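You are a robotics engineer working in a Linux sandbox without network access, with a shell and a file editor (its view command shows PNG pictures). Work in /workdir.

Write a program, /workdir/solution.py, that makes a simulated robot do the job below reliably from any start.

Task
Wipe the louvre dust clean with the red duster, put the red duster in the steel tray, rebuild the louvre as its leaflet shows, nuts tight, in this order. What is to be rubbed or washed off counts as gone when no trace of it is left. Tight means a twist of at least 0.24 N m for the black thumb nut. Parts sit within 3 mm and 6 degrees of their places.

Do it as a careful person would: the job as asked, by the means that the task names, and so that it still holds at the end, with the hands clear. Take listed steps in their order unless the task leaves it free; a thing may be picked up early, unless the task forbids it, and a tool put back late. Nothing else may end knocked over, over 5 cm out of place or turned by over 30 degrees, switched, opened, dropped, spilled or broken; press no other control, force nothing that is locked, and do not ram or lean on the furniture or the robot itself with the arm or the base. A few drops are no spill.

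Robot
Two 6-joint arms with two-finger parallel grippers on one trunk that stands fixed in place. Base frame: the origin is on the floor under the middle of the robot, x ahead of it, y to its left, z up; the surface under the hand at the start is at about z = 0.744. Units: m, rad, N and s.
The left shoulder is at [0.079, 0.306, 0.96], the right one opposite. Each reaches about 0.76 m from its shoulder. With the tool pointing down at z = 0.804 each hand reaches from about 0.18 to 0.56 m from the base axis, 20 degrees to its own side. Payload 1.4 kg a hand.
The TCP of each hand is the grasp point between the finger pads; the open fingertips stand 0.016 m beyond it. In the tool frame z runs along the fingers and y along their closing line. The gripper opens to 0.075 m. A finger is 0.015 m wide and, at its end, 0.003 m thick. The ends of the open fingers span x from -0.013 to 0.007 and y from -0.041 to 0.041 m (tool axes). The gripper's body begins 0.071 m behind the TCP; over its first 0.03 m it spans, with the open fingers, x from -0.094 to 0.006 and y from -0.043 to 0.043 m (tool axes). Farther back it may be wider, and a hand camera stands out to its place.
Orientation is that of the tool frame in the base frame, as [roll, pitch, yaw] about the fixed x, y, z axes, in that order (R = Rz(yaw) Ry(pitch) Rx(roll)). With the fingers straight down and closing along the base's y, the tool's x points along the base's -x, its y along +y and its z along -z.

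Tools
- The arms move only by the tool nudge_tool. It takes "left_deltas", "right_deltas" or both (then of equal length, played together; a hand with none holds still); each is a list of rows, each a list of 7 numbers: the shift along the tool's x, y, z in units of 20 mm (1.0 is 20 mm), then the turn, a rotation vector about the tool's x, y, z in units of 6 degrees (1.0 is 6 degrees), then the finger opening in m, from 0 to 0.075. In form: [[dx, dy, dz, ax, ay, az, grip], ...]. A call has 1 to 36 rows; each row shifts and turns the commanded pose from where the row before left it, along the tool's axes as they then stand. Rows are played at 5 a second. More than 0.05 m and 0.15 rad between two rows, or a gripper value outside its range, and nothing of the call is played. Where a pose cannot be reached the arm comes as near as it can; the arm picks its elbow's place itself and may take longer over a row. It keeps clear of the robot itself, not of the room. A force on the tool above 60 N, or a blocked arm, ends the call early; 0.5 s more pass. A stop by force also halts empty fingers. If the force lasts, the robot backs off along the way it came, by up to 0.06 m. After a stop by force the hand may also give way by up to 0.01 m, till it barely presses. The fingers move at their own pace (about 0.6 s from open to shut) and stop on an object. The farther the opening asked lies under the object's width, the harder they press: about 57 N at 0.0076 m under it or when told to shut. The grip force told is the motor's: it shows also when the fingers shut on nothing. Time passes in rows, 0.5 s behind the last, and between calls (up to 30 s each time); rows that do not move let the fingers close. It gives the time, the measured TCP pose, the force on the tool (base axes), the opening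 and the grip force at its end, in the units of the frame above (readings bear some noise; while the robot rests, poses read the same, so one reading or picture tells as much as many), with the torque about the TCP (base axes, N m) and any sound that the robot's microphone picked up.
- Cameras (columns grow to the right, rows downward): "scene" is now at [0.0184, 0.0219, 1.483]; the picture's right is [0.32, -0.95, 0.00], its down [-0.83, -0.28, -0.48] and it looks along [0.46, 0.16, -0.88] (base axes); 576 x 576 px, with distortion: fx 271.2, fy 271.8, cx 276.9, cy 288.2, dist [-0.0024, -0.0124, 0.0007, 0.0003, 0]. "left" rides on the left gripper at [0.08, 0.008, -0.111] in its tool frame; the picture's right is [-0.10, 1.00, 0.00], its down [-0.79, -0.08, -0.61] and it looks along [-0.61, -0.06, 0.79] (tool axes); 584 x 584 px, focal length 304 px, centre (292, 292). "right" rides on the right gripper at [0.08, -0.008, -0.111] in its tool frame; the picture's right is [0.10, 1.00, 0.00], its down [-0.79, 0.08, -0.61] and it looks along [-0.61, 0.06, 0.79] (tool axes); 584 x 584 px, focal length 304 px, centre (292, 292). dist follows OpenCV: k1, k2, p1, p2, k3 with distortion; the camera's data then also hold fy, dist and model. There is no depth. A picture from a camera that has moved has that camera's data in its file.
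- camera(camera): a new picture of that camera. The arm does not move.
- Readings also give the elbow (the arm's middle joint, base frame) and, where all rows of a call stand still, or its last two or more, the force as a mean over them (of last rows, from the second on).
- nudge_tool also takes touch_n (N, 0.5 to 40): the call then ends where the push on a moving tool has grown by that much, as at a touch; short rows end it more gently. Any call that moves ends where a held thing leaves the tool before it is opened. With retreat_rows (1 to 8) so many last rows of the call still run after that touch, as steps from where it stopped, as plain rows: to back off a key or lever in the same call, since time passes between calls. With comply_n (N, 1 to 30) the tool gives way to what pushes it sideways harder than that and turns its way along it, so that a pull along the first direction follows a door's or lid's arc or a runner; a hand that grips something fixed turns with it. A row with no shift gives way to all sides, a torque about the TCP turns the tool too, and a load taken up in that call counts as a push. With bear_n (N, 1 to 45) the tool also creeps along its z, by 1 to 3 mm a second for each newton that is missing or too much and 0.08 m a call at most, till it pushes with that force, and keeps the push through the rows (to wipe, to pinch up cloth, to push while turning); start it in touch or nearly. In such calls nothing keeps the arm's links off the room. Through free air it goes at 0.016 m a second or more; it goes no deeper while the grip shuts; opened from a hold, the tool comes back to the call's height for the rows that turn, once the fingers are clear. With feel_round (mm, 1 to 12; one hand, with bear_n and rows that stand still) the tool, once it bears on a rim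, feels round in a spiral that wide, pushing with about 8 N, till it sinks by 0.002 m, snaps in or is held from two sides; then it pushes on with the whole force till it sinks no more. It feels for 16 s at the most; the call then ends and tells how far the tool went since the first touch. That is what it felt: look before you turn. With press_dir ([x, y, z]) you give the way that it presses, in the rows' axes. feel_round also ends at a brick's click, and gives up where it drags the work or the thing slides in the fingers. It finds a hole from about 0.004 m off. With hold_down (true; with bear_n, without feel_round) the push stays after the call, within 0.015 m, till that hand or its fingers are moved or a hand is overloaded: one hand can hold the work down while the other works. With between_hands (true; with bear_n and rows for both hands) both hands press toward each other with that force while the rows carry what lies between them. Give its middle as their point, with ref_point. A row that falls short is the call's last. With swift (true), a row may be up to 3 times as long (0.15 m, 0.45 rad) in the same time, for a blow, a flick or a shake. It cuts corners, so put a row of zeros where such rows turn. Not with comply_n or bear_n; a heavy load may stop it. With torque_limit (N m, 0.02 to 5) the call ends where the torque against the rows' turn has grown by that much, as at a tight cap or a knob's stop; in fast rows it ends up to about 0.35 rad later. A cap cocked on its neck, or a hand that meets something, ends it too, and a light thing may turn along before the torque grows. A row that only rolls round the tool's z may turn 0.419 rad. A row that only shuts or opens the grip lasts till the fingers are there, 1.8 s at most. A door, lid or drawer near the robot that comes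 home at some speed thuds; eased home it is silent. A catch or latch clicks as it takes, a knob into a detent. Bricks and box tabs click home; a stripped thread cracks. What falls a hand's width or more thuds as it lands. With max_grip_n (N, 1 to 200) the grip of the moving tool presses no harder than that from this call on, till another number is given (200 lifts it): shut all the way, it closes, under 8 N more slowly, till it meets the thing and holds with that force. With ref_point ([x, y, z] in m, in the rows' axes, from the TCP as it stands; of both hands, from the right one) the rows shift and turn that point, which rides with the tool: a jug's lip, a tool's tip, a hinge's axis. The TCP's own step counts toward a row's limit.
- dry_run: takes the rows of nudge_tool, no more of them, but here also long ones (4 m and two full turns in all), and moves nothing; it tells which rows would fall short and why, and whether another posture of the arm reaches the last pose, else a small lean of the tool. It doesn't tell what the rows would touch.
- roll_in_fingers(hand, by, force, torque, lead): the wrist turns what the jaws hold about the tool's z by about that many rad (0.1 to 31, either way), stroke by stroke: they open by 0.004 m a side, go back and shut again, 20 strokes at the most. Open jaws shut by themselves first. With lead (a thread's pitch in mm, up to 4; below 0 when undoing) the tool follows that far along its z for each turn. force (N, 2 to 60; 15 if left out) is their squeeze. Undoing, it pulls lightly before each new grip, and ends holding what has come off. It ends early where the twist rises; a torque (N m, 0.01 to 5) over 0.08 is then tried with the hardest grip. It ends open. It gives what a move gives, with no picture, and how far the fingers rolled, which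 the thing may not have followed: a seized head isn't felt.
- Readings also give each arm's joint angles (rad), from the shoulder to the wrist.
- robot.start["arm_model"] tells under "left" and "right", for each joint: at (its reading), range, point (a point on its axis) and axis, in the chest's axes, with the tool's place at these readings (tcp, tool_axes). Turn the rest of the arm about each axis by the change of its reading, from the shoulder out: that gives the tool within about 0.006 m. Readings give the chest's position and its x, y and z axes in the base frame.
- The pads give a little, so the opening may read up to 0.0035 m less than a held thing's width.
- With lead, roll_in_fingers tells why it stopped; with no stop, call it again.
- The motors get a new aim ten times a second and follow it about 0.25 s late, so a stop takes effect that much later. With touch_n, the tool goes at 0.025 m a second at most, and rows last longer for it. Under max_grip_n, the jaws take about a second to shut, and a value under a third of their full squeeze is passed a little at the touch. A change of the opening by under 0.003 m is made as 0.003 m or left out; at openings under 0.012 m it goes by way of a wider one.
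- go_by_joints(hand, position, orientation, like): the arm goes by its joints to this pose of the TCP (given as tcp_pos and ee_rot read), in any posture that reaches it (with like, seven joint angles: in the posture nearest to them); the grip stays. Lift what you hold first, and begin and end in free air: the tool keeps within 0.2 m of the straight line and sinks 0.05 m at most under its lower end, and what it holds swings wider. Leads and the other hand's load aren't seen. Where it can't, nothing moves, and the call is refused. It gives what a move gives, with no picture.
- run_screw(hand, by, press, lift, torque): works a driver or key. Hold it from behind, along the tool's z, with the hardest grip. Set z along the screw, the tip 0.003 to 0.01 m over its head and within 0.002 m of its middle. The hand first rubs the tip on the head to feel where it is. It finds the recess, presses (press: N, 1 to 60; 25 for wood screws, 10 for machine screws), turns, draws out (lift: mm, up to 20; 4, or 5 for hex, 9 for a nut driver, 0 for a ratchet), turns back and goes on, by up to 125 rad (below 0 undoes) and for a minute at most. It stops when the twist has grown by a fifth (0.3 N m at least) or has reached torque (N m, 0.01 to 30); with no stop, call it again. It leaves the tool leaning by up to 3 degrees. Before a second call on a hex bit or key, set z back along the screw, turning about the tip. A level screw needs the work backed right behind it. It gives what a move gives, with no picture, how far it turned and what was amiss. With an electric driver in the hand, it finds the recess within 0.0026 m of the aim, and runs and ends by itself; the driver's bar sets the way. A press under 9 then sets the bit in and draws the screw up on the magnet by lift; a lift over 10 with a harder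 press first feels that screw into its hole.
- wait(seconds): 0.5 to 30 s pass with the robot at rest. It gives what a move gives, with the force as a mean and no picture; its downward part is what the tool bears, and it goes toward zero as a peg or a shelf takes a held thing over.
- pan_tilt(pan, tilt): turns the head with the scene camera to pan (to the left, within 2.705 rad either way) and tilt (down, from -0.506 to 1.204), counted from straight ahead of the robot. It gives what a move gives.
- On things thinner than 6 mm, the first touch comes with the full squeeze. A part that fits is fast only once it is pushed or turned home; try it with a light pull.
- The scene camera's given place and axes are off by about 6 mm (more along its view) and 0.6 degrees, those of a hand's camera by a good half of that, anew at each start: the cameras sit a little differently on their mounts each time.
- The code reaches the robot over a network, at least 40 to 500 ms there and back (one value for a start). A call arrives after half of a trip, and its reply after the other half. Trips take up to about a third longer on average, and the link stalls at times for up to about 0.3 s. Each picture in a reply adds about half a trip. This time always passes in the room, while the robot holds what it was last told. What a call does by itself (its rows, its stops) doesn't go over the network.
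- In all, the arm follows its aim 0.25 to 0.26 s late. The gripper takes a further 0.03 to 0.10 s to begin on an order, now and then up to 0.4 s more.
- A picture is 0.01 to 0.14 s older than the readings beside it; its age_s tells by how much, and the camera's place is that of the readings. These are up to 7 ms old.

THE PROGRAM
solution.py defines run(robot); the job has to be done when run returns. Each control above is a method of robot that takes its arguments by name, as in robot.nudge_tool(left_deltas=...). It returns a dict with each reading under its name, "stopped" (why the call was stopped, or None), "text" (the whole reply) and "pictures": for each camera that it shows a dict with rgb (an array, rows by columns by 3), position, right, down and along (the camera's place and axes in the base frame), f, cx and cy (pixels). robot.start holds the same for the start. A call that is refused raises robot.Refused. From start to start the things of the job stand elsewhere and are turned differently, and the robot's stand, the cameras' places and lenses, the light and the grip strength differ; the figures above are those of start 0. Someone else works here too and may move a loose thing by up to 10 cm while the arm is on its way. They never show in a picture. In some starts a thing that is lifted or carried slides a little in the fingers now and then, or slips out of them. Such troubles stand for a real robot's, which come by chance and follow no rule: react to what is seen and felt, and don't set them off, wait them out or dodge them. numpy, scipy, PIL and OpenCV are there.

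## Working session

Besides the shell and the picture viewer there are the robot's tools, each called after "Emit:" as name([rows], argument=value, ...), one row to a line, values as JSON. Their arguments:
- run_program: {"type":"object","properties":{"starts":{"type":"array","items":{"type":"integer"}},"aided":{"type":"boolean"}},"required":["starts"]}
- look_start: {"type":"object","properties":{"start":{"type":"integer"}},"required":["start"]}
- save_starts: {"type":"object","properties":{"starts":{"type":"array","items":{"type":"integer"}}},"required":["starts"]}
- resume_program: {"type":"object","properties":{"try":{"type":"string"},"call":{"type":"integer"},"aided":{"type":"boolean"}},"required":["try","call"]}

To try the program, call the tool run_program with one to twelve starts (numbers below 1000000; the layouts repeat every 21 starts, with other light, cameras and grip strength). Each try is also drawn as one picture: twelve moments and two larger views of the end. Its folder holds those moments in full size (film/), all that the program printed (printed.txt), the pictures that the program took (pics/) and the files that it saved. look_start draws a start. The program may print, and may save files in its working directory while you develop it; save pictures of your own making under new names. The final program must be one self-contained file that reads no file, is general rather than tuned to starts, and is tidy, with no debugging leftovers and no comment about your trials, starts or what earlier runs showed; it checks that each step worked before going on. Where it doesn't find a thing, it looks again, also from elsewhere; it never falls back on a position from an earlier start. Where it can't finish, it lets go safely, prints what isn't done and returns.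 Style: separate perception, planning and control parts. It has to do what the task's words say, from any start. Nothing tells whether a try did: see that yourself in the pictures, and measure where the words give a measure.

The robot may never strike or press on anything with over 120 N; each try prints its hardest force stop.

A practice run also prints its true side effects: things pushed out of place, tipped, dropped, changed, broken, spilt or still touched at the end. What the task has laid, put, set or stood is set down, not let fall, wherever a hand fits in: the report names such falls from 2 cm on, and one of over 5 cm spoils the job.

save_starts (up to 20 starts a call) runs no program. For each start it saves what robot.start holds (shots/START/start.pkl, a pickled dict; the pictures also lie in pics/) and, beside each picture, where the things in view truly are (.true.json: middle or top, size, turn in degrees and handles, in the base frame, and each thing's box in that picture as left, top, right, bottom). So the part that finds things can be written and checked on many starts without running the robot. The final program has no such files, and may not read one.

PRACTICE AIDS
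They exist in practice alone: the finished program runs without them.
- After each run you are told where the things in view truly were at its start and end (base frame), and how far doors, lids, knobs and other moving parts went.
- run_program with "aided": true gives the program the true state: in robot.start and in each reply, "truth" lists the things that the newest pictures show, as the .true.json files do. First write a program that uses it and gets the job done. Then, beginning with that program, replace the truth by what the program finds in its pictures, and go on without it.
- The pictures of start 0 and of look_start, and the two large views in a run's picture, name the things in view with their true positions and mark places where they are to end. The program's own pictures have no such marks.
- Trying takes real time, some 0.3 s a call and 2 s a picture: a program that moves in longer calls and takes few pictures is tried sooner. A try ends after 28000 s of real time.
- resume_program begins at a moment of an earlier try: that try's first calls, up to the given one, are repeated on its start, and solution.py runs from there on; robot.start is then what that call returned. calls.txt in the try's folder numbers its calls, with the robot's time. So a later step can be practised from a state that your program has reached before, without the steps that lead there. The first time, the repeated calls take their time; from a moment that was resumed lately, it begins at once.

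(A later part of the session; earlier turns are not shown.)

Emit:
run_program(starts=[134,137,138,139,124,127,116,120], aided=true)

```text
start 134: the program ran to its end; ended at 205 s after 127 calls; force stops 3, the hardest at 60 N; side effects: none; picture: runs/040_start134/film.png
truly, at the start (base frame, m): red duster middle [0.556, -0.166, 0.751], its own corners [[0.514, -0.14, 0.735], [0.482, -0.171, 0.734], [0.519, -0.19, 0.736], [0.608, -0.193, 0.738]], 33% lying open; louvre dust middle [0.54, 0.153, 0.77], turned -103.0 degrees; steel tray top [0.268, -0.258, 0.738], turned -85.0 degrees; washed vane middle [0.473, 0.499, 0.755], turned -105.0 degrees; washed vane middle [0.466, 0.474, 0.755], turned -105.0 degrees; washed vane middle [0.459, 0.449, 0.755], turned -105.0 degrees; washed vane middle [0.452, 0.424, 0.755], turned -105.0 degrees; washed vane middle [0.445, 0.399, 0.755], turned -105.0 degrees; washed vane middle [0.327, -0.034, 0.755], turned -99.0 degrees; washed vane middle [0.323, -0.06, 0.755], turned -99.0 degrees; washed vane middle [0.319, -0.085, 0.755], turned -99.0 degrees; washed vane middle [0.315, -0.111, 0.755], turned -99.0 degrees; tie bar middle [0.634, 0.099, 0.742], turned 62.0 degrees; trim strip middle [0.586, 0.602, 0.749], turned -9.0 degrees; trim strip middle [0.577, 0.543, 0.749], turned -9.0 degrees; black thumb nut middle [0.375, 0.163, 0.74], turned -3.0 degrees
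truly, at the end (base frame, m): red duster middle [0.556, -0.166, 0.751], its own corners [[0.514, -0.14, 0.735], [0.482, -0.171, 0.734], [0.519, -0.19, 0.736], [0.608, -0.193, 0.738]], 33% lying open; louvre dust middle [0.54, 0.153, 0.77], turned -103.0 degrees; steel tray top [0.268, -0.258, 0.738], turned -85.0 degrees; washed vane middle [0.473, 0.499, 0.755], turned -105.0 degrees; washed vane middle [0.466, 0.474, 0.755], turned -105.0 degrees; washed vane middle [0.459, 0.449, 0.755], turned -105.0 degrees; washed vane middle [0.452, 0.424, 0.755], turned -105.0 degrees; washed vane middle [0.445, 0.399, 0.755], turned -105.0 degrees; washed vane middle [0.327, -0.034, 0.755], turned -99.0 degrees; washed vane middle [0.323, -0.06, 0.755], turned -99.0 degrees; washed vane middle [0.319, -0.085, 0.755], turned -99.0 degrees; washed vane middle [0.315, -0.111, 0.755], turned -99.0 degrees; tie bar middle [0.634, 0.099, 0.742], turned 62.0 degrees; trim strip middle [0.586, 0.602, 0.749], turned -9.0 degrees; trim strip middle [0.577, 0.543, 0.749], turned -9.0 degrees; black thumb nut middle [0.375, 0.163, 0.74], turned -3.0 degrees

start 137: the program ran to its end; ended at 691 s after 387 calls; force stops 0; side effects: none; picture: runs/040_start137/film.png
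truly, at the start (base frame, m): red duster middle [0.577, -0.028, 0.764], its own corners [[0.589, 0.031, 0.754], [0.53, 0.031, 0.746], [0.564, -0.08, 0.747], [0.64, 0.017, 0.749]], 27% lying open; louvre dust middle [0.521, 0.237, 0.782], turned -95.0 degrees; steel tray top [0.318, -0.22, 0.749], turned -91.0 degrees; washed vane middle [0.406, 0.577, 0.766], turned -93.0 degrees; washed vane middle [0.405, 0.551, 0.766], turned -93.0 degrees; washed vane middle [0.404, 0.525, 0.766], turned -93.0 degrees; washed vane middle [0.402, 0.499, 0.766], turned -93.0 degrees; washed vane middle [0.401, 0.473, 0.766], turned -93.0 degrees; washed vane middle [0.322, 0.018, 0.766], turned -93.0 degrees; washed vane middle [0.321, -0.008, 0.766], turned -93.0 degrees; washed vane middle [0.32, -0.034, 0.766], turned -93.0 degrees; washed vane middle [0.318, -0.059, 0.766], turned -93.0 degrees; tie bar middle [0.656, 0.35, 0.753], turned 81.0 degrees; trim strip middle [0.474, 0.682, 0.76], turned -5.0 degrees; trim strip middle [0.469, 0.622, 0.76], turned -5.0 degrees; black thumb nut middle [0.379, 0.261, 0.752], turned 121.0 degrees
truly, at the end (base frame, m): red duster middle [0.577, -0.028, 0.764], its own corners [[0.589, 0.031, 0.754], [0.53, 0.031, 0.746], [0.564, -0.08, 0.747], [0.64, 0.017, 0.749]], 27% lying open; louvre dust middle [0.521, 0.237, 0.782], turned -95.0 degrees; steel tray top [0.318, -0.22, 0.749], turned -91.0 degrees; washed vane middle [0.406, 0.577, 0.766], turned -93.0 degrees; washed vane middle [0.405, 0.551, 0.766], turned -93.0 degrees; washed vane middle [0.404, 0.525, 0.766], turned -93.0 degrees; washed vane middle [0.402, 0.499, 0.766], turned -93.0 degrees; washed vane middle [0.401, 0.473, 0.766], turned -93.0 degrees; washed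 vane middle [0.322, 0.018, 0.766], turned -93.0 degrees; washed vane middle [0.321, -0.008, 0.766], turned -93.0 degrees; washed vane middle [0.32, -0.034, 0.766], turned -93.0 degrees; washed vane middle [0.318, -0.059, 0.766], turned -93.0 degrees; tie bar middle [0.656, 0.35, 0.753], turned 81.0 degrees; trim strip middle [0.474, 0.682, 0.76], turned -5.0 degrees; trim strip middle [0.469, 0.622, 0.76], turned -5.0 degrees; black thumb nut middle [0.448, 0.023, 0.752], turned 33.0 degrees

start 138: the program ran to its end; ended at 674 s after 375 calls; force stops 0; side effects: none; picture: runs/040_start138/film.png
truly, at the start (base frame, m): red duster middle [0.709, -0.143, 0.751], its own corners [[0.623, -0.098, 0.769], [0.692, -0.176, 0.74], [0.661, -0.212, 0.736], [0.731, -0.139, 0.736]], 27% lying open; louvre dust middle [0.599, 0.078, 0.772], turned -79.0 degrees; steel tray top [0.547, -0.408, 0.739], turned -88.0 degrees; washed vane middle [0.419, 0.366, 0.756], turned -91.0 degrees; washed vane middle [0.419, 0.34, 0.756], turned -91.0 degrees; washed vane middle [0.419, 0.314, 0.756], turned -91.0 degrees; washed vane middle [0.418, 0.288, 0.756], turned -91.0 degrees; washed vane middle [0.418, 0.262, 0.756], turned -91.0 degrees; washed vane middle [0.474, -0.19, 0.756], turned -73.0 degrees; washed vane middle [0.482, -0.215, 0.756], turned -73.0 degrees; washed vane middle [0.489, -0.24, 0.756], turned -73.0 degrees; washed vane middle [0.496, -0.265, 0.756], turned -73.0 degrees; tie bar middle [0.681, 0.174, 0.743], turned 116.0 degrees; trim strip middle [0.434, 0.521, 0.75], turned 9.0 degrees; trim strip middle [0.444, 0.462, 0.75], turned 9.0 degrees; black thumb nut middle [0.472, 0.02, 0.741], turned 100.0 degrees
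truly, at the end (base frame, m): red duster middle [0.709, -0.143, 0.751], its own corners [[0.623, -0.098, 0.769], [0.692, -0.176, 0.74], [0.661, -0.212, 0.736], [0.731, -0.139, 0.736]], 27% lying open; louvre dust middle [0.599, 0.078, 0.772], turned -79.0 degrees; steel tray top [0.547, -0.408, 0.739], turned -88.0 degrees; washed vane middle [0.419, 0.366, 0.756], turned -91.0 degrees; washed vane middle [0.419, 0.34, 0.756], turned -91.0 degrees; washed vane middle [0.419, 0.314, 0.756], turned -91.0 degrees; washed vane middle [0.418, 0.288, 0.756], turned -91.0 degrees; washed vane middle [0.418, 0.262, 0.756], turned -91.0 degrees; washed vane middle [0.474, -0.19, 0.756], turned -73.0 degrees; washed vane middle [0.482, -0.215, 0.756], turned -73.0 degrees; washed vane middle [0.489, -0.24, 0.756], turned -73.0 degrees; washed vane middle [0.496, -0.265, 0.756], turned -73.0 degrees; tie bar middle [0.681, 0.174, 0.743], turned 116.0 degrees; trim strip middle [0.434, 0.521, 0.75], turned 9.0 degrees; trim strip middle [0.444, 0.462, 0.75], turned 9.0 degrees; black thumb nut middle [0.525, 0.215, 0.789], turned 106.0 degrees

start 139: the program ran to its end; ended at 757 s after 367 calls; force stops 0; side effects: none; picture: runs/040_start139/film.png
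truly, at the start (base frame, m): red duster middle [0.49, -0.432, 0.762], its own corners [[0.479, -0.394, 0.741], [0.42, -0.403, 0.746], [0.492, -0.489, 0.746], [0.521, -0.402, 0.748]], 22% lying open; louvre dust middle [0.479, -0.126, 0.777], turned -99.0 degrees; steel tray top [0.308, -0.564, 0.745], turned -80.0 degrees; washed vane middle [0.343, 0.228, 0.761], turned -96.0 degrees; washed vane middle [0.34, 0.202, 0.761], turned -96.0 degrees; washed vane middle [0.337, 0.176, 0.761], turned -96.0 degrees; washed vane middle [0.334, 0.151, 0.761], turned -96.0 degrees; washed vane middle [0.331, 0.125, 0.761], turned -96.0 degrees; washed vane middle [0.26, -0.325, 0.761], turned -101.0 degrees; washed vane middle [0.255, -0.35, 0.761], turned -101.0 degrees; washed vane middle [0.251, -0.376, 0.761], turned -101.0 degrees; washed vane middle [0.246, -0.401, 0.761], turned -101.0 degrees; tie bar middle [0.561, -0.162, 0.749], turned -99.0 degrees; trim strip middle [0.456, 0.33, 0.756], turned -5.0 degrees; trim strip middle [0.451, 0.27, 0.756], turned -5.0 degrees; black thumb nut middle [0.537, 0.423, 0.747], turned -156.0 degrees
truly, at the end (base frame, m): red duster middle [0.49, -0.432, 0.762], its own corners [[0.479, -0.394, 0.741], [0.42, -0.403, 0.746], [0.492, -0.489, 0.746], [0.521, -0.402, 0.748]], 22% lying open; louvre dust middle [0.479, -0.126, 0.777], turned -99.0 degrees; washed vane middle [0.343, 0.228, 0.761], turned -96.0 degrees; washed vane middle [0.34, 0.202, 0.761], turned -96.0 degrees; washed vane middle [0.337, 0.176, 0.761], turned -96.0 degrees; washed vane middle [0.334, 0.151, 0.761], turned -96.0 degrees; washed vane middle [0.331, 0.125, 0.761], turned -96.0 degrees; washed vane middle [0.26, -0.325, 0.761], turned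 -101.0 degrees; washed vane middle [0.255, -0.35, 0.761], turned -101.0 degrees; washed vane middle [0.251, -0.376, 0.761], turned -101.0 degrees; washed vane middle [0.246, -0.401, 0.761], turned -101.0 degrees; tie bar middle [0.561, -0.162, 0.749], turned -99.0 degrees; trim strip middle [0.456, 0.33, 0.756], turned -5.0 degrees; trim strip middle [0.451, 0.27, 0.756], turned -5.0 degrees; black thumb nut middle [0.537, 0.423, 0.747], turned -156.0 degrees; black thumb nut middle [0.392, -0.335, 0.747], turned 105.0 degrees

start 124: the program ran to its end; ended at 742 s after 352 calls; force stops 0; side effects: none; picture: runs/040_start124/film.png
truly, at the start (base frame, m): red duster middle [0.576, 0.027, 0.745], its own corners [[0.504, 0.051, 0.736], [0.484, -0.009, 0.733], [0.534, -0.027, 0.732], [0.598, 0.059, 0.732]], 35% lying open; louvre dust middle [0.476, 0.282, 0.767], turned -87.0 degrees; steel tray top [0.402, -0.204, 0.735], turned -95.0 degrees; washed vane middle [0.302, 0.601, 0.752], turned -87.0 degrees; washed vane middle [0.304, 0.575, 0.752], turned -87.0 degrees; washed vane middle [0.305, 0.549, 0.752], turned -87.0 degrees; washed vane middle [0.306, 0.523, 0.752], turned -87.0 degrees; washed vane middle [0.307, 0.497, 0.752], turned -87.0 degrees; washed vane middle [0.309, 0.042, 0.752], turned -94.0 degrees; washed vane middle [0.307, 0.016, 0.752], turned -94.0 degrees; washed vane middle [0.305, -0.01, 0.752], turned -94.0 degrees; washed vane middle [0.303, -0.035, 0.752], turned -94.0 degrees; tie bar middle [0.555, 0.228, 0.739], turned -92.0 degrees; trim strip middle [0.433, 0.754, 0.746], turned 15.0 degrees; trim strip middle [0.449, 0.696, 0.746], turned 15.0 degrees; black thumb nut middle [0.495, 0.559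, 0.737], turned -74.0 degrees
truly, at the end (base frame, m): red duster middle [0.576, 0.027, 0.745], its own corners [[0.504, 0.051, 0.736], [0.484, -0.009, 0.733], [0.534, -0.027, 0.732], [0.598, 0.059, 0.732]], 35% lying open; steel tray top [0.402, -0.204, 0.735], turned -95.0 degrees; washed vane middle [0.302, 0.601, 0.752], turned -87.0 degrees; washed vane middle [0.304, 0.575, 0.752], turned -87.0 degrees; washed vane middle [0.305, 0.549, 0.752], turned -87.0 degrees; washed vane middle [0.306, 0.523, 0.752], turned -87.0 degrees; washed vane middle [0.307, 0.497, 0.752], turned -87.0 degrees; washed vane middle [0.309, 0.042, 0.752], turned -94.0 degrees; washed vane middle [0.307, 0.016, 0.752], turned -94.0 degrees; washed vane middle [0.305, -0.01, 0.752], turned -94.0 degrees; washed vane middle [0.303, -0.035, 0.752], turned -94.0 degrees; tie bar middle [0.555, 0.228, 0.739], turned -92.0 degrees; trim strip middle [0.433, 0.754, 0.746], turned 15.0 degrees; trim strip middle [0.449, 0.696, 0.746], turned 15.0 degrees; black thumb nut middle [0.495, 0.559, 0.737], turned -74.0 degrees; black thumb nut middle [0.432, 0.063, 0.737], turned -152.0 degrees

start 127: the program ran to its end; ended at 837 s after 354 calls; force stops 0; side effects: none; picture: runs/040_start127/film.png
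truly, at the start (base frame, m): red duster middle [0.685, 0.098, 0.742], its own corners [[0.643, 0.043, 0.739], [0.676, 0.103, 0.766], [0.673, 0.021, 0.742], [0.683, 0.042, 0.735]], 32% lying open; louvre dust middle [0.542, 0.354, 0.768], turned -79.0 degrees; steel tray top [0.553, -0.125, 0.735], turned -79.0 degrees; washed vane middle [0.331, 0.639, 0.752], turned -81.0 degrees; washed vane middle [0.335, 0.613, 0.752], turned -81.0 degrees; washed vane middle [0.339, 0.588, 0.752], turned -81.0 degrees; washed vane middle [0.343, 0.562, 0.752], turned -81.0 degrees; washed vane middle [0.348, 0.536, 0.752], turned -81.0 degrees; washed vane middle [0.422, 0.084, 0.752], turned -78.0 degrees; washed vane middle [0.427, 0.059, 0.752], turned -78.0 degrees; washed vane middle [0.433, 0.034, 0.752], turned -78.0 degrees; washed vane middle [0.438, 0.008, 0.752], turned -78.0 degrees; tie bar middle [0.609, 0.365, 0.739], turned -82.0 degrees; trim strip middle [0.464, 0.775, 0.746], turned 28.0 degrees; black thumb nut middle [0.4, 0.3, 0.738], turned -63.0 degrees; black thumb nut middle [0.413, 0.377, 0.738], turned 164.0 degrees
truly, at the end (base frame, m): red duster middle [0.685, 0.098, 0.742], its own corners [[0.643, 0.043, 0.739], [0.676, 0.103, 0.766], [0.673, 0.021, 0.742], [0.683, 0.042, 0.735]], 32% lying open; steel tray top [0.553, -0.125, 0.735], turned -79.0 degrees; washed vane middle [0.331, 0.639, 0.752], turned -81.0 degrees; washed vane middle [0.335, 0.613, 0.752], turned -81.0 degrees; washed vane middle [0.339, 0.588, 0.752], turned -81.0 degrees; washed vane middle [0.343, 0.562, 0.752], turned -81.0 degrees; washed vane middle [0.348, 0.536, 0.752], turned -81.0 degrees; washed vane middle [0.422, 0.084, 0.752], turned -78.0 degrees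; washed vane middle [0.427, 0.059, 0.752], turned -78.0 degrees; washed vane middle [0.433, 0.034, 0.752], turned -78.0 degrees; washed vane middle [0.438, 0.008, 0.752], turned -78.0 degrees; tie bar middle [0.609, 0.365, 0.739], turned -82.0 degrees; trim strip middle [0.435, 0.828, 0.746], turned 28.0 degrees; trim strip middle [0.464, 0.775, 0.746], turned 28.0 degrees; black thumb nut middle [0.534, 0.108, 0.738], turned 139.0 degrees; black thumb nut middle [0.603, 0.614, 0.738], turned 32.0 degrees

start 116: the program ran to its end; ended at 738 s after 359 calls; force stops 0; side effects: none; picture: runs/040_start116/film.png
truly, at the start (base frame, m): red duster middle [0.577, -0.028, 0.764], its own corners [[0.589, 0.031, 0.754], [0.53, 0.031, 0.746], [0.564, -0.08, 0.747], [0.64, 0.017, 0.749]], 27% lying open; louvre dust middle [0.521, 0.237, 0.782], turned -95.0 degrees; steel tray top [0.318, -0.22, 0.749], turned -91.0 degrees; washed vane middle [0.406, 0.577, 0.766], turned -93.0 degrees; washed vane middle [0.405, 0.551, 0.766], turned -93.0 degrees; washed vane middle [0.404, 0.525, 0.766], turned -93.0 degrees; washed vane middle [0.402, 0.499, 0.766], turned -93.0 degrees; washed vane middle [0.401, 0.473, 0.766], turned -93.0 degrees; washed vane middle [0.322, 0.018, 0.766], turned -93.0 degrees; washed vane middle [0.321, -0.008, 0.766], turned -93.0 degrees; washed vane middle [0.32, -0.034, 0.766], turned -93.0 degrees; washed vane middle [0.318, -0.059, 0.766], turned -93.0 degrees; tie bar middle [0.656, 0.35, 0.753], turned 81.0 degrees; trim strip middle [0.474, 0.682, 0.76], turned -5.0 degrees; trim strip middle [0.469, 0.622, 0.76], turned -5.0 degrees; black thumb nut middle [0.379, 0.261, 0.752], turned 121.0 degrees
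truly, at the end (base frame, m): red duster middle [0.577, -0.028, 0.764], its own corners [[0.589, 0.031, 0.754], [0.53, 0.031, 0.746], [0.564, -0.08, 0.747], [0.64, 0.017, 0.749]], 27% lying open; louvre dust middle [0.521, 0.237, 0.782], turned -95.0 degrees; steel tray top [0.318, -0.22, 0.749], turned -91.0 degrees; washed vane middle [0.406, 0.577, 0.766], turned -93.0 degrees; washed vane middle [0.405, 0.551, 0.766], turned -93.0 degrees; washed vane middle [0.404, 0.525, 0.766], turned -93.0 degrees; washed vane middle [0.402, 0.499, 0.766], turned -93.0 degrees; washed vane middle [0.401, 0.473, 0.766], turned -93.0 degrees; washed vane middle [0.322, 0.018, 0.766], turned -93.0 degrees; washed vane middle [0.321, -0.008, 0.766], turned -93.0 degrees; washed vane middle [0.32, -0.034, 0.766], turned -93.0 degrees; washed vane middle [0.318, -0.059, 0.766], turned -93.0 degrees; tie bar middle [0.656, 0.35, 0.753], turned 81.0 degrees; trim strip middle [0.474, 0.682, 0.76], turned -5.0 degrees; trim strip middle [0.469, 0.622, 0.76], turned -5.0 degrees; black thumb nut middle [0.445, -0.018, 0.752], turned 78.0 degrees

start 120: the program ran to its end; ended at 401 s after 181 calls; force stops 7, the hardest at 60 N; side effects: louvre nut2 is still touched; picture: runs/040_start120/film.png
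truly, at the start (base frame, m): red duster middle [0.576, -0.249, 0.751], its own corners [[0.498, -0.22, 0.75], [0.544, -0.289, 0.739], [0.586, -0.342, 0.749], [0.663, -0.223, 0.743]], 43% lying open; louvre dust middle [0.493, 0.041, 0.775], turned -80.0 degrees; steel tray top [0.495, -0.445, 0.742], turned -98.0 degrees; washed vane middle [0.289, 0.339, 0.759], turned -83.0 degrees; washed vane middle [0.292, 0.313, 0.759], turned -83.0 degrees; washed vane middle [0.295, 0.287, 0.759], turned -83.0 degrees; washed vane middle [0.298, 0.261, 0.759], turned -83.0 degrees; washed vane middle [0.302, 0.235, 0.759], turned -83.0 degrees; washed vane middle [0.372, -0.215, 0.759], turned -87.0 degrees; washed vane middle [0.373, -0.241, 0.759], turned -87.0 degrees; washed vane middle [0.375, -0.267, 0.759], turned -87.0 degrees; washed vane middle [0.376, -0.293, 0.759], turned -87.0 degrees; tie bar middle [0.602, 0.007, 0.746], turned -87.0 degrees; trim strip middle [0.338, 0.461, 0.753], turned 10.0 degrees; trim strip middle [0.348, 0.402, 0.753], turned 10.0 degrees; black thumb nut middle [0.446, 0.553, 0.745], turned 157.0 degrees
truly, at the end (base frame, m): red duster middle [0.576, -0.249, 0.751], its own corners [[0.498, -0.22, 0.75], [0.544, -0.289, 0.739], [0.586, -0.342, 0.749], [0.663, -0.223, 0.743]], 43% lying open; louvre dust middle [0.493, 0.041, 0.775], turned -80.0 degrees; steel tray top [0.495, -0.445, 0.742], turned -98.0 degrees; washed vane middle [0.292, 0.313, 0.759], turned -83.0 degrees; washed vane middle [0.295, 0.287, 0.759], turned -83.0 degrees; washed vane middle [0.298, 0.261, 0.759], turned -83.0 degrees; washed vane middle [0.302, 0.235, 0.759], turned -83.0 degrees; washed vane middle [0.372, -0.215, 0.759], turned -87.0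 degrees; washed vane middle [0.373, -0.241, 0.759], turned -87.0 degrees; washed vane middle [0.375, -0.267, 0.759], turned -87.0 degrees; washed vane middle [0.376, -0.293, 0.759], turned -87.0 degrees; tie bar middle [0.602, 0.007, 0.746], turned -87.0 degrees; trim strip middle [0.338, 0.461, 0.753], turned 10.0 degrees; black thumb nut middle [0.446, 0.553, 0.745], turned 157.0 degrees; black thumb nut middle [0.242, 0.511, 0.745], turned 172.0 degrees; black thumb nut middle [0.473, -0.113, 0.792], turned -32.0 degrees
```

```bash
cd /workdir && grep -h RESULT runs/040*/log.txt | awk '{print $3,$4,$6}' | sort | uniq -c; for s in 134 120; do grep -A12 -B6 -m1 "STOPPED.*force" runs/040_start$s/log.txt | cut -c1-230; echo; done; grep -h RESULT runs/040*/log.txt | grep -v "RESULT . in" | cut -d' ' -f3- | tr -s ' '
```

```text
     82 - in 0
     13 A in 0
      3 A off 0
     12 A top 0
     12 B in 0
      9 B top 0
      8 C in 11
      1 C in 5
      4 C in 8
      4 C off 11
     10 C top 11
      3 D in 0
      5 D in 1
      4 D in 2
      1 D in 3
      1 D in 4
      1 D in 5
      1 D in 6
      1 D in 7
      7 D top 7
      1 E in -5
     16 E in 5
      9 E top -5
      8 F in 0
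      2 F off 0
     25 F top 0
[60]  press [ 0.1 -0.9  0.6] 2.6
[60] RESULT - in k 0 tilt 10 reach 462 e [ 1.9 -0.6] first [ 1.6 -1.6  4.6] end [ 1.6 -1.6  4.6] key 0
[64]  press [4.3 0.4 0.4] 1.2
[64] RESULT - in k 0 tilt 10 reach 457 e [-2.9 -0.6] first [ 1.7 -1.5  4.4] end [ 1.7 -1.5  4.4] key 0
[68]  press [3.6 0.1 0.5] 3.8
[68] RESULT - in k 0 tilt 10 reach 458 e [-2.4 -1.5] first [ 1.4 -2.4  4.5] end [ 1.4 -2.4  4.5] key 0
[70] STOPPED nudge_tool stopped in row 11 (left hand): the force on the tool passed its limit at 60 N (the readings are from after the stop); the commanded pose is now the measured one {}
[70] TROUBLE the left arm stopped: stopped in row 11 (left hand): the force on the tool passed its limit at 60 N (the readings are from after the stop); the commanded pose is now the measured one
[71]  press [ -2.1   1.  -33.6] -24.6
[72] STOPPED nudge_tool stopped in row 6 (left hand): the held thing left the tool; the commanded pose is now the measured one {}
[72]   LOST thumb nut 0.0 [ 40.  66. 117.]
[72] TROUBLE the left arm stopped: stopped in row 6 (left hand): the held thing left the tool; the commanded pose is now the measured one
[73] fingers 0.0119 0.1
[75] pic left [ 73.2  58.5 132.3] yaw 4.4 tilt 9.5 roll 0.1 frame (383, 394) rest [-0.16 -0.11  0.13 -0.1  -0.76 -0.06]
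[77] pic left [ 77.8 113.3  86.9] yaw 64.3 tilt 0.2 roll -0.3 frame (266, 282) rest [-0.1  -0.16  0.05  0.21  0.12 -0.31]
[79] pic left [67.2 37.6 86.5] yaw -39.1 tilt 8.1 roll -0.0 frame (353, 364) rest [ 0.12  0.3  -0.19  0.11 -1.08 -0.62]
[79] HUNT thumb nut [ 39.6  65.3   0.  -34.6] (array([ 85.5, 147. ,  29. ,  -0. ]), array([ 0., -0.,  1.])) ['true', ([-29.6, -25.7, -30.0], 0)]
[82] pic left [ 56.  136.5  88.7] yaw 14.5 tilt 8.8 roll -0.1 frame (260, 279) rest [ 0.   -0.04  0.08 -0.54 -0.44  0.09]
[82] grasp left 0.0 [ 82.6 147.8  34.6] yaw 15.0 tilt 10.0 roll 0.0 -> [ 85.2 147.9  25.5] yaw 15.0 tilt 10.0 roll 0.0

[158] comb 4.0
[161]  press [0.2 0.4 2.8] -1.5
[161] RESULT A in k 0 tilt 30 reach 575 e [ 2.6 -1.7] first [ 2.8 -0.4 12. ] end [-0.2  3.3  6.8] key 1
[165]  press [ 3.2 -2.4  8.6] 3.0
[167]  press [-0.2 -0.5  2.4] -1.4
[167] RESULT B in k 0 tilt 30 reach 575 e [3.  1.9] first [ 6.8  3.4 12.7] end [-0.3  3.5  6.3] key 1
[169] STOPPED nudge_tool stopped in row 8 (left hand): the force on the tool passed its limit at 60 N (the readings are from after the stop); the commanded pose is now the measured one {}
[169] TROUBLE the left arm stopped: stopped in row 8 (left hand): the force on the tool passed its limit at 60 N (the readings are from after the stop); the commanded pose is now the measured one
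[170]  press [ -0.6   0.4 -35.8] -19.8
[171] STOPPED nudge_tool stopped in row 6 (left hand): the force on the tool passed its limit at 60 N (the readings are from after the stop); the commanded pose is now the measured one {}
[171] TROUBLE the left arm stopped: stopped in row 6 (left hand): the force on the tool passed its limit at 60 N (the readings are from after the stop); the commanded pose is now the measured one
[172]  press [ -0.3  -0.  -35.5] -21.5
[173] STOPPED nudge_tool stopped in row 7 (left hand): the force on the tool passed its limit at 60 N (the readings are from after the stop); the commanded pose is now the measured one {}
[173] TROUBLE the left arm stopped: stopped in row 7 (left hand): the force on the tool passed its limit at 60 N (the readings are from after the stop); the commanded pose is now the measured one
[174]  press [ -0.4   0.2 -35. ] -22.0
[175] STOPPED nudge_tool stopped in row 6 (left hand): the force on the tool passed its limit at 60 N (the readings are from after the stop); the commanded pose is now the measured one {}
[175] TROUBLE the left arm stopped: stopped in row 6 (left hand): the force on the tool passed its limit at 60 N (the readings are from after the stop); the commanded pose is now the measured one
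[176]  press [ -0.1   0.2 -34.3] -24.3
[177] STOPPED nudge_tool stopped in row 6 (left hand): the force on the tool passed its limit at 60 N (the readings are from after the stop); the commanded pose is now the measured one {}

F top k 0 tilt 10 reach 432 e [ 2.9 -1.7] first [ 3.6 -0.7 12.6] end [ 3.3 3.6 11.2] key 0
B top k 0 tilt 10 reach 425 e [-3.9 -1.8] first [-3.6 -1.6 10. ] end [-6.9 0.7 9.8] key 0
B top k 0 tilt 10 reach 428 e [-1.8 -0.4] first [-2.7 0.6 9.7] end [-4.1 1.8 9.9] key 0
F top k 0 tilt 10 reach 433 e [3.7 0.9] first [2.1 1.4 9.8] end [ 9.7 2.3 10.2] key 0
C off k 11 tilt 10 reach 426 e [-3.9 1.7] first [-5.3 1.5 9.7] end [-11.8 -7.3 3.4] key 0
F top k 0 tilt 10 reach 446 e [ 2.8 -0.9] first [ 1.4 -1.7 12.5] end [ 3.7 -3. 12.4] key 1
F top k 0 tilt 10 reach 444 e [ 1.2 -0.1] first [ 2. -0.9 12.5] end [ 3.7 -2.3 12.4] key 1
C top k 11 tilt 10 reach 267 e [-4. -1.6] first [-2.8 -1.7 12.4] end [-6.4 -8.2 12.5] key 2
B top k 0 tilt 10 reach 267 e [-3.8 1.5] first [-1.1 0.5 12.4] end [-8.1 6.8 11.9] key 2
F top k 0 tilt 10 reach 289 e [ 1.1 -1.2] first [ 0.5 -1.7 12.2] end [ 2.3 -1.4 12. ] key 3
F top k 0 tilt 10 reach 285 e [-2.6 -0.6] first [-3.1 -0.7 12.1] end [-1.8 -0.7 12.1] key 3
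C top k 11 tilt 10 reach 285 e [-2.9 1.1] first [-2.4 -0. 11.9] end [-0. -6.1 12.1] key 3
F top k 0 tilt 10 reach 285 e [-2.9 0.4] first [-4.6 0.6 11.8] end [ 3.8 -0.6 11.5] key 3
F top k 0 tilt 10 reach 286 e [-1.5 -0.4] first [-2.1 0.1 11.4] end [-2.3 0.7 11.5] key 3
A top k 0 tilt 10 reach 371 e [-3.4 1.8] first [-2.8 1.3 11.5] end [-9.9 9. 9.4] key 0
A top k 0 tilt 10 reach 377 e [ 3.3 -0.4] first [ 2.9 -0.2 11.5] end [ 3.5 -4.7 11.6] key 0
D top k 7 tilt 30 reach 571 e [-1.3 -1.6] first [-2. -0.4 12.3] end [-4.9 -1.4 11.6] key 1
E top k -5 tilt 10 reach 382 e [-2.3 0.6] first [-1.8 -0. 10.4] end [-4.3 -1. 10.3] key 0
C top k 11 tilt 10 reach 388 e [ 3.7 -1.6] first [ 3.9 -0.6 10.4] end [ 1.7 -6.5 10.5] key 0
F top k 0 tilt 10 reach 387 e [ 2.5 -1.8] first [ 3.4 -2.3 10.1] end [ 4.5 -2.1 10.2] key 0
E top k -5 tilt 10 reach 381 e [-3.9 1.7] first [-3.9 1. 9.9] end [-5.9 1.1 10. ] key 0
A top k 0 tilt 10 reach 389 e [3.8 0.4] first [3.7 1.4 9.9] end [1.6 1.8 9.8] key 0
F top k 0 tilt 10 reach 383 e [-1.7 1.4] first [-2.5 1.8 10.1] end [2.5 1.8 9.7] key 0
E top k -5 tilt 10 reach 388 e [ 3.4 -1. ] first [ 3.1 -0.9 9.7] end [ 1.8 -3.7 9.8] key 0
A top k 0 tilt 10 reach 410 e [ 2.9 -0.3] first [ 3.8 -0.3 10.6] end [ 3.8 -0. 10.7] key 1
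B top k 0 tilt 10 reach 404 e [-2.7 0.1] first [-2.4 0.1 10.1] end [-3.7 4.4 10.4] key 1
F top k 0 tilt 10 reach 409 e [ 2.2 -0.3] first [ 2. 0.3 10.3] end [ 3.7 0.1 10.5] key 1
A top k 0 tilt 10 reach 409 e [ 2.3 -1.6] first [ 3.9 -1.7 10.1] end [ 5.3 1.8 10.5] key 1
E top k -5 tilt 10 reach 405 e [-1.9 -0.5] first [-1.6 0.3 10.2] end [-9.3 -1.2 10.3] key 1
F top k 0 tilt 10 reach 409 e [1.6 0. ] first [ 1.7 -0.9 10.1] end [ 7.1 -3.2 10.1] key 1
F top k 0 tilt 0 reach 230 e [ 3.9 -0.1] first [ 5.5 -0.7 11.9] end [ 6.8 -0.3 9.9] key 2
D top k 7 tilt 0 reach 224 e [-2.3 1.2] first [-1.3 1.2 11.7] end [-6.3 0.7 12.1] key 2
F off k 0 tilt 10 reach 260 e [-1.9 -0.4] first [-4.8 -0.7 9.5] end [1.6 1.2 1.5] key 3
F top k 0 tilt 10 reach 475 e [-3. -0.1] first [-2.1 -0. 11.9] end [ 3. -1.6 12.1] key 1
F top k 0 tilt 10 reach 480 e [2.4 0.1] first [ 3.4 -1.1 11.8] end [ 6.6 -1.7 11.9] key 1
F top k 0 tilt 10 reach 480 e [2.5 1. ] first [ 2. 0.3 11.8] end [ 6.9 -1.7 11.9] key 1
A top k 0 tilt 10 reach 285 e [3.9 1.3] first [ 5.8 0.2 11.7] end [ 5.1 4.8 11.6] key 2
B top k 0 tilt 10 reach 280 e [-1.6 1.8] first [-0.2 1.5 11.5] end [-5. 6.8 11.4] key 2
E top k -5 tilt 10 reach 279 e [-2.7 -1.6] first [ 0.7 -1.9 11.2] end [-8. -3.9 11.8] key 2
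C top k 11 tilt 10 reach 279 e [-2.7 -0.1] first [-0.3 -1.1 11.6] end [-5.3 -5.3 11.9] key 2
F top k 0 tilt 10 reach 284 e [2.4 1.2] first [ 5.2 1.2 11.6] end [ 5.3 0.9 11.6] key 2
C top k 11 tilt 10 reach 285 e [ 3.1 -0.5] first [ 5.4 -0.4 11.6] end [-1.4 -6.4 11.8] key 2
F top k 0 tilt 10 reach 328 e [ 3.6 -1.4] first [ 5.5 -1.1 10.7] end [ 6.4 -0.6 10.7] key 3
C top k 11 tilt 10 reach 321 e [-2.8 0.3] first [-2.1 0.4 10.8] end [-4.9 -6.8 11. ] key 3
F top k 0 tilt 10 reach 321 e [-2.9 1.1] first [-0.2 0.4 11. ] end [-0.4 1. 10.7] key 3
C top k 11 tilt 10 reach 327 e [ 2.4 -1.4] first [ 4.3 -1.4 11. ] end [ 0.7 -6.7 11.2] key 3
C top k 11 tilt 10 reach 321 e [-3. 1.] first [-2.1 0.1 10.6] end [-6.5 -4.7 10.9] key 3
C top k 11 tilt 10 reach 323 e [-1.5 -0. ] first [-0.4 -1.2 10.6] end [-6.3 -6.7 11. ] key 3
A off k 0 tilt 10 reach 453 e [-3.9 1.7] first [-5.5 1.4 10.9] end [-10.8 7.5 4.4] key 1
B top k 0 tilt 10 reach 453 e [-3.8 -0.5] first [-4.2 0.7 10.2] end [-5.4 5.1 10.3] key 1
F top k 0 tilt 10 reach 454 e [-2. -1.1] first [-1.6 -1.2 10.2] end [ 3.8 -1.7 10.6] key 1
D top k 7 tilt 10 reach 454 e [-2.8 -0.4] first [-2.7 -0.5 10.4] end [-8.7 -0.6 10. ] key 1
E top k -5 tilt 10 reach 457 e [ 1.2 -0. ] first [ 0.1 0.2 10.1] end [-3.7 -4.6 10.1] key 1
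E top k -5 tilt 10 reach 460 e [ 3.8 -2. ] first [ 3.9 -2.7 10.2] end [-1.9 -5.6 10.4] key 1
A off k 0 tilt 10 reach 268 e [-1.5 -0.9] first [-0.6 -1. 10.8] end [-9.6 9.5 4.1] key 2
F top k 0 tilt 10 reach 273 e [ 3.2 -1.9] first [ 3.2 -2.9 10.6] end [ 6.2 -2.7 10.6] key 2
A top k 0 tilt 10 reach 268 e [-1.8 0.8] first [-1.7 1. 10.5] end [ 1.6 2. 10.4] key 2
A top k 0 tilt 10 reach 304 e [-1.9 1.7] first [-1.1 0.6 10.7] end [-0.7 4. 10.8] key 3
C off k 11 tilt 10 reach 303 e [-2.7 -1.1] first [-1.4 -2. 10.6] end [ -8.2 -13.5 8.9] key 3
A off k 0 tilt 10 reach 303 e [-2. 0.8] first [-3.4 0.5 10.3] end [-12.2 3.2 3.6] key 3
E top k -5 tilt 10 reach 306 e [ 1.2 -0. ] first [ 0.4 0.3 10.2] end [-5.1 -1.6 9.8] key 3
C off k 11 tilt 10 reach 301 e [-3.9 0.3] first [-3.2 -0.5 10.1] end [ -9.9 -11.2 7.4] key 3
D top k 7 tilt 31 reach 572 e [ 1.9 -0.4] first [ 8.6 -0.3 12.2] end [ 2.2 -1.9 11.2] key 1
D top k 7 tilt 31 reach 572 e [1.6 1.1] first [ 8.8 -0.1 11.1] end [-0.7 0.9 10.8] key 1
B top k 0 tilt 31 reach 567 e [-3.9 -1.8] first [ 1.1 -1.1 11.1] end [ 4.1 -0.5 10.8] key 1
D top k 7 tilt 31 reach 574 e [ 3.4 -0.3] first [ 7.8 -0.1 12.1] end [ 1.6 -0.8 10.9] key 1
A top k 0 tilt 31 reach 574 e [ 3. -1.5] first [10.9 -1.7 11.5] end [15. -4.4 9.9] key 1
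F top k 0 tilt 25 reach 560 e [-3.9 -0.4] first [ 0.4 -0.3 10.7] end [ 4.5 0.3 11.1] key 2
F off k 0 tilt 25 reach 567 e [ 2.5 -0.1] first [ 4.2 -0.3 10.2] end [ 2.5 -1.1 2.1] key 2
A top k 0 tilt 25 reach 403 e [ 3.8 -1. ] first [ 6.7 -1.3 10.4] end [3.7 1.9 9.7] key 3
A top k 0 tilt 15 reach 471 e [-1.9 -1.8] first [-1.2 -1.4 10. ] end [-0.1 1. 10.2] key 0
C top k 11 tilt 15 reach 470 e [-3.7 0.9] first [-4.8 0.4 10. ] end [-0.7 -5.3 10. ] key 0
E top k -5 tilt 25 reach 335 e [-3. 0.2] first [ 0.9 1. 12.3] end [-4. -2.3 12.2] key 1
A top k 0 tilt 25 reach 335 e [-3. -0.4] first [ 0.1 0.3 10.3] end [ 3.3 0.1 12. ] key 1
D top k 7 tilt 25 reach 336 e [-1.4 -1.5] first [ 1.4 0.6 11.3] end [-0.8 -0.3 13. ] key 1
B top k 0 tilt 10 reach 409 e [-3.3 1.9] first [-3.1 1.9 11.1] end [-1.3 3.2 11.3] key 2
F top k 0 tilt 10 reach 410 e [-2.3 -1.3] first [-2.9 -0.7 11.4] end [-2.4 -0.1 11.5] key 2
F top k 0 tilt 10 reach 414 e [ 2.2 -1.4] first [ 2.9 -2. 10.3] end [ 5.4 -4.3 10.4] key 2
F top k 0 tilt 10 reach 415 e [3.3 0. ] first [ 3. -0.1 10.3] end [ 4.9 -2.6 10.4] key 2
B top k 0 tilt 5 reach 178 e [-3.2 1.5] first [-3.4 0.7 14. ] end [-10.7 7. 14.3] key 3
C off k 11 tilt 5 reach 178 e [-3.1 0.4] first [-4. -0.8 10.9] end [-11.7 -7.5 2.8] key 3
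```

```bash
cd /workdir && cat > dev/t56.py <<'E'
import glob,re,sys
num=lambda s:[float(x) for x in re.findall(r'-?\d+\.?\d*',s)]
for f in sorted(glob.glob('/workdir/runs/%s*/log.txt'%sys.argv[1])):
    k=None
    for l in open(f):
        if 'RESULT' in l:
            w=l.split();v=num(l.split('tilt')[1].split('TR')[0])
            if v[-1]!=k: k=v[-1];print('\n',f.split('/')[3][-3:],f't{v[0]:.0f} r{v[1]:.0f}:',end=' ')
            print(f"{w[2]}{ {'in':'+','top':'T','off':'O'}[w[3]]}"+(f"({v[7]:.1f},{v[8]:.1f})" if w[3]=='in' else f"{v[9]:.1f}")+(('/'+l.split('TR')[1].strip()) if 'TR' in l else ''),end=' ')
E
python dev/t56.py 040
```

```text
 116 t10 r432: FT11.2 F+(1.7,-1.0) BT9.8 BT9.9 FT10.2 CO3.4 E+(1.7,-2.1) A+(1.3,-0.6) -+(0.8,0.3) 
 116 t10 r444: -+(-0.9,-0.4) B+(-0.8,0.5) B+(-0.5,0.4) D+(-1.0,-0.9) C+(-1.1,-1.4) FT12.4 FT12.4 E+(-0.9,-1.0) E+(-0.9,-1.7) 
 116 t10 r267: CT12.5 -+(0.0,-1.0) A+(0.2,-1.1) -+(0.1,-0.6) BT11.9 -+(0.0,-1.5) A+(0.2,-0.8) -+(0.2,-1.8) -+(0.0,-0.7) 
 116 t10 r289: FT12.0 B+(-0.2,1.2) B+(-0.2,0.9) C+(-0.4,1.8) FT12.1 CT12.1 FT11.5 D+(-0.4,1.1) FT11.5 
 120 t10 r371: AT9.4 AT11.6 F+(0.5,-2.2) -+(0.4,-1.2) -+(0.4,-1.7) -+(0.3,-0.4) -+(0.5,-1.9) -+(0.5,-0.1) -+(0.5,-1.5) 
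 120 t30 r570: A+(-0.1,2.6) DT11.6 C+(-0.2,1.7) C+(0.1,2.0) E+(0.1,1.0) A+(-0.1,3.3) -+(-1.0,1.5) A+(-0.2,3.3) B+(-0.3,3.5) 
 124 t10 r382: ET10.3 CT10.5 FT10.2 ET10.0 AT9.8 FT9.7 ET9.8 D+(-2.5,-3.6) -+(-1.5,0.1) 
 124 t10 r410: AT10.7 BT10.4 FT10.5 E+(1.5,-1.6) AT10.5 B+(1.1,-0.2) ET10.3 FT10.1 E+(1.6,-1.8) 
 124 t0 r225: -+(0.5,-0.5) FT9.9 DT12.1 -+(1.0,-1.1) D+(1.8,-1.4) D+(0.9,-0.5) -+(1.2,-0.3) -+(1.7,0.1) D+(1.4,-0.8) 
 124 t10 r259: D+(-10.8,0.5) FO1.5 -+(3.1,1.0) -+(6.6,-0.7) -+(5.3,-0.8) -+(1.6,1.3) -+(7.4,1.0) -+(0.6,-1.6) -+(4.9,1.3) 
 127 t10 r450: B+(0.3,-0.2) E+(0.4,-1.3) C+(0.3,-0.6) E+(0.1,-1.5) -+(5.6,-1.1) -+(-3.5,-1.2) -+(2.3,1.0) -+(3.4,1.3) -+(4.4,0.8) 
 127 t10 r475: FT12.1 E+(0.3,-1.2) FT11.9 -+(-0.0,-0.1) C+(0.3,-0.9) E+(0.1,-1.7) FT11.9 D+(-0.6,-1.3) E+(0.2,-1.5) 
 127 t10 r285: C+(0.7,-0.2) -+(0.5,-1.2) AT11.6 BT11.4 B+(0.6,-0.3) ET11.8 CT11.9 FT11.6 CT11.8 
 127 t10 r328: FT10.7 -+(0.9,-0.4) CT11.0 D+(0.9,0.5) FT10.7 C+(1.4,1.0) CT11.2 CT10.9 CT11.0 
 134 t10 r461: E+(1.8,-2.5) -+(1.6,0.1) -+(1.7,-0.1) -+(1.7,-0.1) -+(1.6,-0.7) -+(1.7,-0.2) -+(1.6,-1.6) -+(1.7,-1.5) -+(1.4,-2.4) 
 137 t10 r432: C+(1.6,-1.6) -+(1.9,-2.0) -+(1.6,-1.3) -+(1.6,-1.9) -+(1.5,-1.6) -+(1.1,-1.3) -+(1.6,-0.5) -+(1.6,-0.5) -+(1.4,0.1) 
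 137 t10 r456: E+(1.2,-1.5) AO4.4 BT10.3 FT10.6 DT10.0 D+(1.8,2.9) ET10.1 C+(1.9,-0.1) ET10.4 
 137 t10 r273: -+(1.4,0.2) -+(1.0,-0.7) D+(1.2,-1.2) B+(1.2,-1.1) AO4.1 -+(1.4,0.8) FT10.6 -+(1.4,0.6) AT10.4 
 137 t10 r307: E+(1.3,0.6) AT10.8 CO8.9 C+(1.6,-0.1) -+(1.5,-0.9) AO3.6 ET9.8 CO7.4 -+(2.3,0.8) 
 138 t10 r470: E+(1.5,-1.2) -+(0.9,0.7) -+(1.0,0.2) F+(1.4,-1.2) -+(1.3,-0.1) -+(1.2,0.8) -+(1.1,-0.2) -+(1.0,-0.5) -+(1.3,0.6) 
 138 t31 r572: DT11.2 DT10.8 BT10.8 DT10.9 A+(3.4,3.1) B+(3.0,2.9) AT9.9 D+(2.3,3.4) D+(2.8,3.0) 
 138 t25 r560: FT11.1 E+(2.3,-2.2) C+(1.9,-2.4) F+(2.1,-0.7) E+(2.4,-2.5) FO2.1 D+(4.6,0.7) -+(4.9,-1.0) -+(4.8,0.4) 
 138 t25 r403: -+(2.5,1.4) -+(2.2,-0.4) A+(-10.7,-6.2) -+(1.7,0.5) -+(1.5,0.6) -+(1.6,1.0) F+(3.6,0.6) AT9.7 -+(2.2,-0.7) 
 139 t15 r471: F+(2.0,0.6) -+(1.6,0.1) B+(2.2,1.5) AT10.2 -+(1.8,0.7) -+(1.5,1.0) D+(1.5,-0.1) CT10.0 -+(2.0,0.3) 
 139 t25 r336: -+(1.2,1.6) ET12.2 -+(0.1,2.0) AT12.0 D+(0.8,2.8) DT13.0 A+(0.8,2.5) A+(0.8,2.6) A+(0.7,2.4) 
 139 t10 r409: BT11.3 B+(0.2,-1.7) A+(0.6,-0.4) FT11.5 -+(0.1,-0.5) -+(0.5,-0.4) F+(0.7,-1.0) FT10.4 FT10.4 
 139 t5 r178: BT14.3 D+(-1.1,0.1) -+(-1.1,0.4) A+(-0.8,0.7) F+(-0.5,0.1) C+(0.4,0.3) CO2.8 -+(1.2,0.0) -+(1.2,1.0) 
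```

```bash
cd /workdir && cat > dev/x7.py <<'E'
import random
_R=random.Random(_os.urandom(4))
def _state(arm,tool,point,seat):
    miss=(apply(arm.tool,[point])-apply(tool,[point]))[0]
    if miss[2]>=seat.entry-0.0055: return 'top',miss
    return ('in' if norm(miss[:2])<0.009 and miss[2]>seat.rest-0.003 else 'off'),miss
def _tn(j,goal):
    c=j.workplace;TRUE(c,'',0*UP);ts=[(apply(c.Fi,[t['centre']])[0]-place_of(goal),t) for t in c.robot.last.get('truth',[]) if 'nut' in t['name']]
    ts=[(p,t) for p,t in ts if norm(p)<0.03]
    return f"{(ts[0][0]@goal[:3,:3]*1000).round(1)}t{ts[0][1]['tilt']}" if ts else ''
def hook(j,arm,key,hold,phi,theta,force,wig,e):
    point=place_of(inv(hold));d=rot_about(2,phi*DEG)[:,0];n=np.cross(UP,d)
    tools=lambda s,y,z,t:key@pose((np.outer(s,d)+np.outer(y,n)+np.outer(z,UP))*MM,Rotation.from_rotvec(np.outer(t,-n)*DEG).as_matrix())@hold
    at=lambda:place_of(inv(key)@arm.tool@inv(hold))/MM
    note=lambda w:LOG('  ',w,(at()+e).round(1),_tn(j,j.fitter.grasp.goal))
    one=np.ones
    arm.glide(tools([-4.5],[0],[30],[theta])[0],step=0.008);arm.glide(tools([-4.5],[0],[17],[theta])[0]);note('above')
    F=lambda down,push:(np.outer(push,d)-np.outer(down,UP))@key[:3,:3].T
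    arm.play(arm.led(tools(-4.5*one(3),0*one(3),[15,13,11.5],theta*one(3)))+arm.strain(point,F(np.array([0,.5,1])*force,0*one(3))));note('down')
    N=16;arm.play(arm.led(tools(np.linspace(-4,4.5,N),wig*np.sin(np.arange(N)*np.pi/2.5),11*one(N),theta*one(N)))+arm.strain(point,F(force*one(N),np.minimum(np.arange(N)*.5,2))));note('swept')
    p=at();arm.play(arm.led(tools(p@d*one(6),p@n*one(6),p[2]-np.linspace(0,3,6),np.array([.75,.5,.25,0,0,0])*theta))+arm.strain(point,F(force*one(6),np.linspace(2,0,6))));note('upright')
    arm.press(shifted(key@hold,np.r_[arm.miss(key@hold)[3:5],0.004]));note('pressed')
VAR=dict(G=(0,8,6,0),H=(180,8,6,0),I=(90,8,6,0),J=(0,12,6,0),K=(0,8,6,3),L=(180,8,6,3))
def _nutloop(j,goal,key):
    f=j.fitter;seat=SEATS[NUT]
    if not f.holding: j.fetch(NUT,goal)
    arm=f.grasp.arm;fresh=True
    while _H.setdefault(key,0)<REPS:
        if fresh: f.carry(seat.clear+0.012)
        hold=inv(f.in_hand@seat.key);k0=f.grasp.goal@seat.key@pose([0.0011,0,0]);point=place_of(inv(hold))
        if fresh: arm.poise(raised(k0@hold,seat.clear+0.004),point,seat.play)
        _H[key]+=1;e=np.array([_R.uniform(-1,1)*ERR[0],_R.uniform(-1,1)*ERR[1],0]);k=k0@pose(e*MM);tool=k@hold
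        name=_R.choice(WAYS);hook(j,arm,k,hold,*VAR[name],e);s,m=_state(arm,tool,point,seat)
        G=f.grasp.goal[:3,:3]
        LOG('RESULT',name,s,'k',0,'tilt',round(np.arcsin(-tool[2,0])/DEG),'reach',round(norm((place_of(tool)-place_of(arm.calibration.root))[:2])*1000),'e',e.round(1)[:2],'first',e.round(1),'end',(m@G*1000+e).round(1),'key',key)
        arm.glide(raised(arm.tool,0.02),step=0.008);fresh=s=='off' or _H[key]%5==0
    f.put_aside()
Job.nutloop=_nutloop
Job.finish=lambda j:None
STEPS=lambda s:s[:1]+[('nut loop','nutloop',g,i) for i,g in enumerate(Job.NUT_GOALS)]
E
python dev/build.py log.py job.py "GOON=1" "REPS=8;ERR=(2.5,1.5);WAYS='GHIJKL'" x7.py
```

```text
(no output)
```

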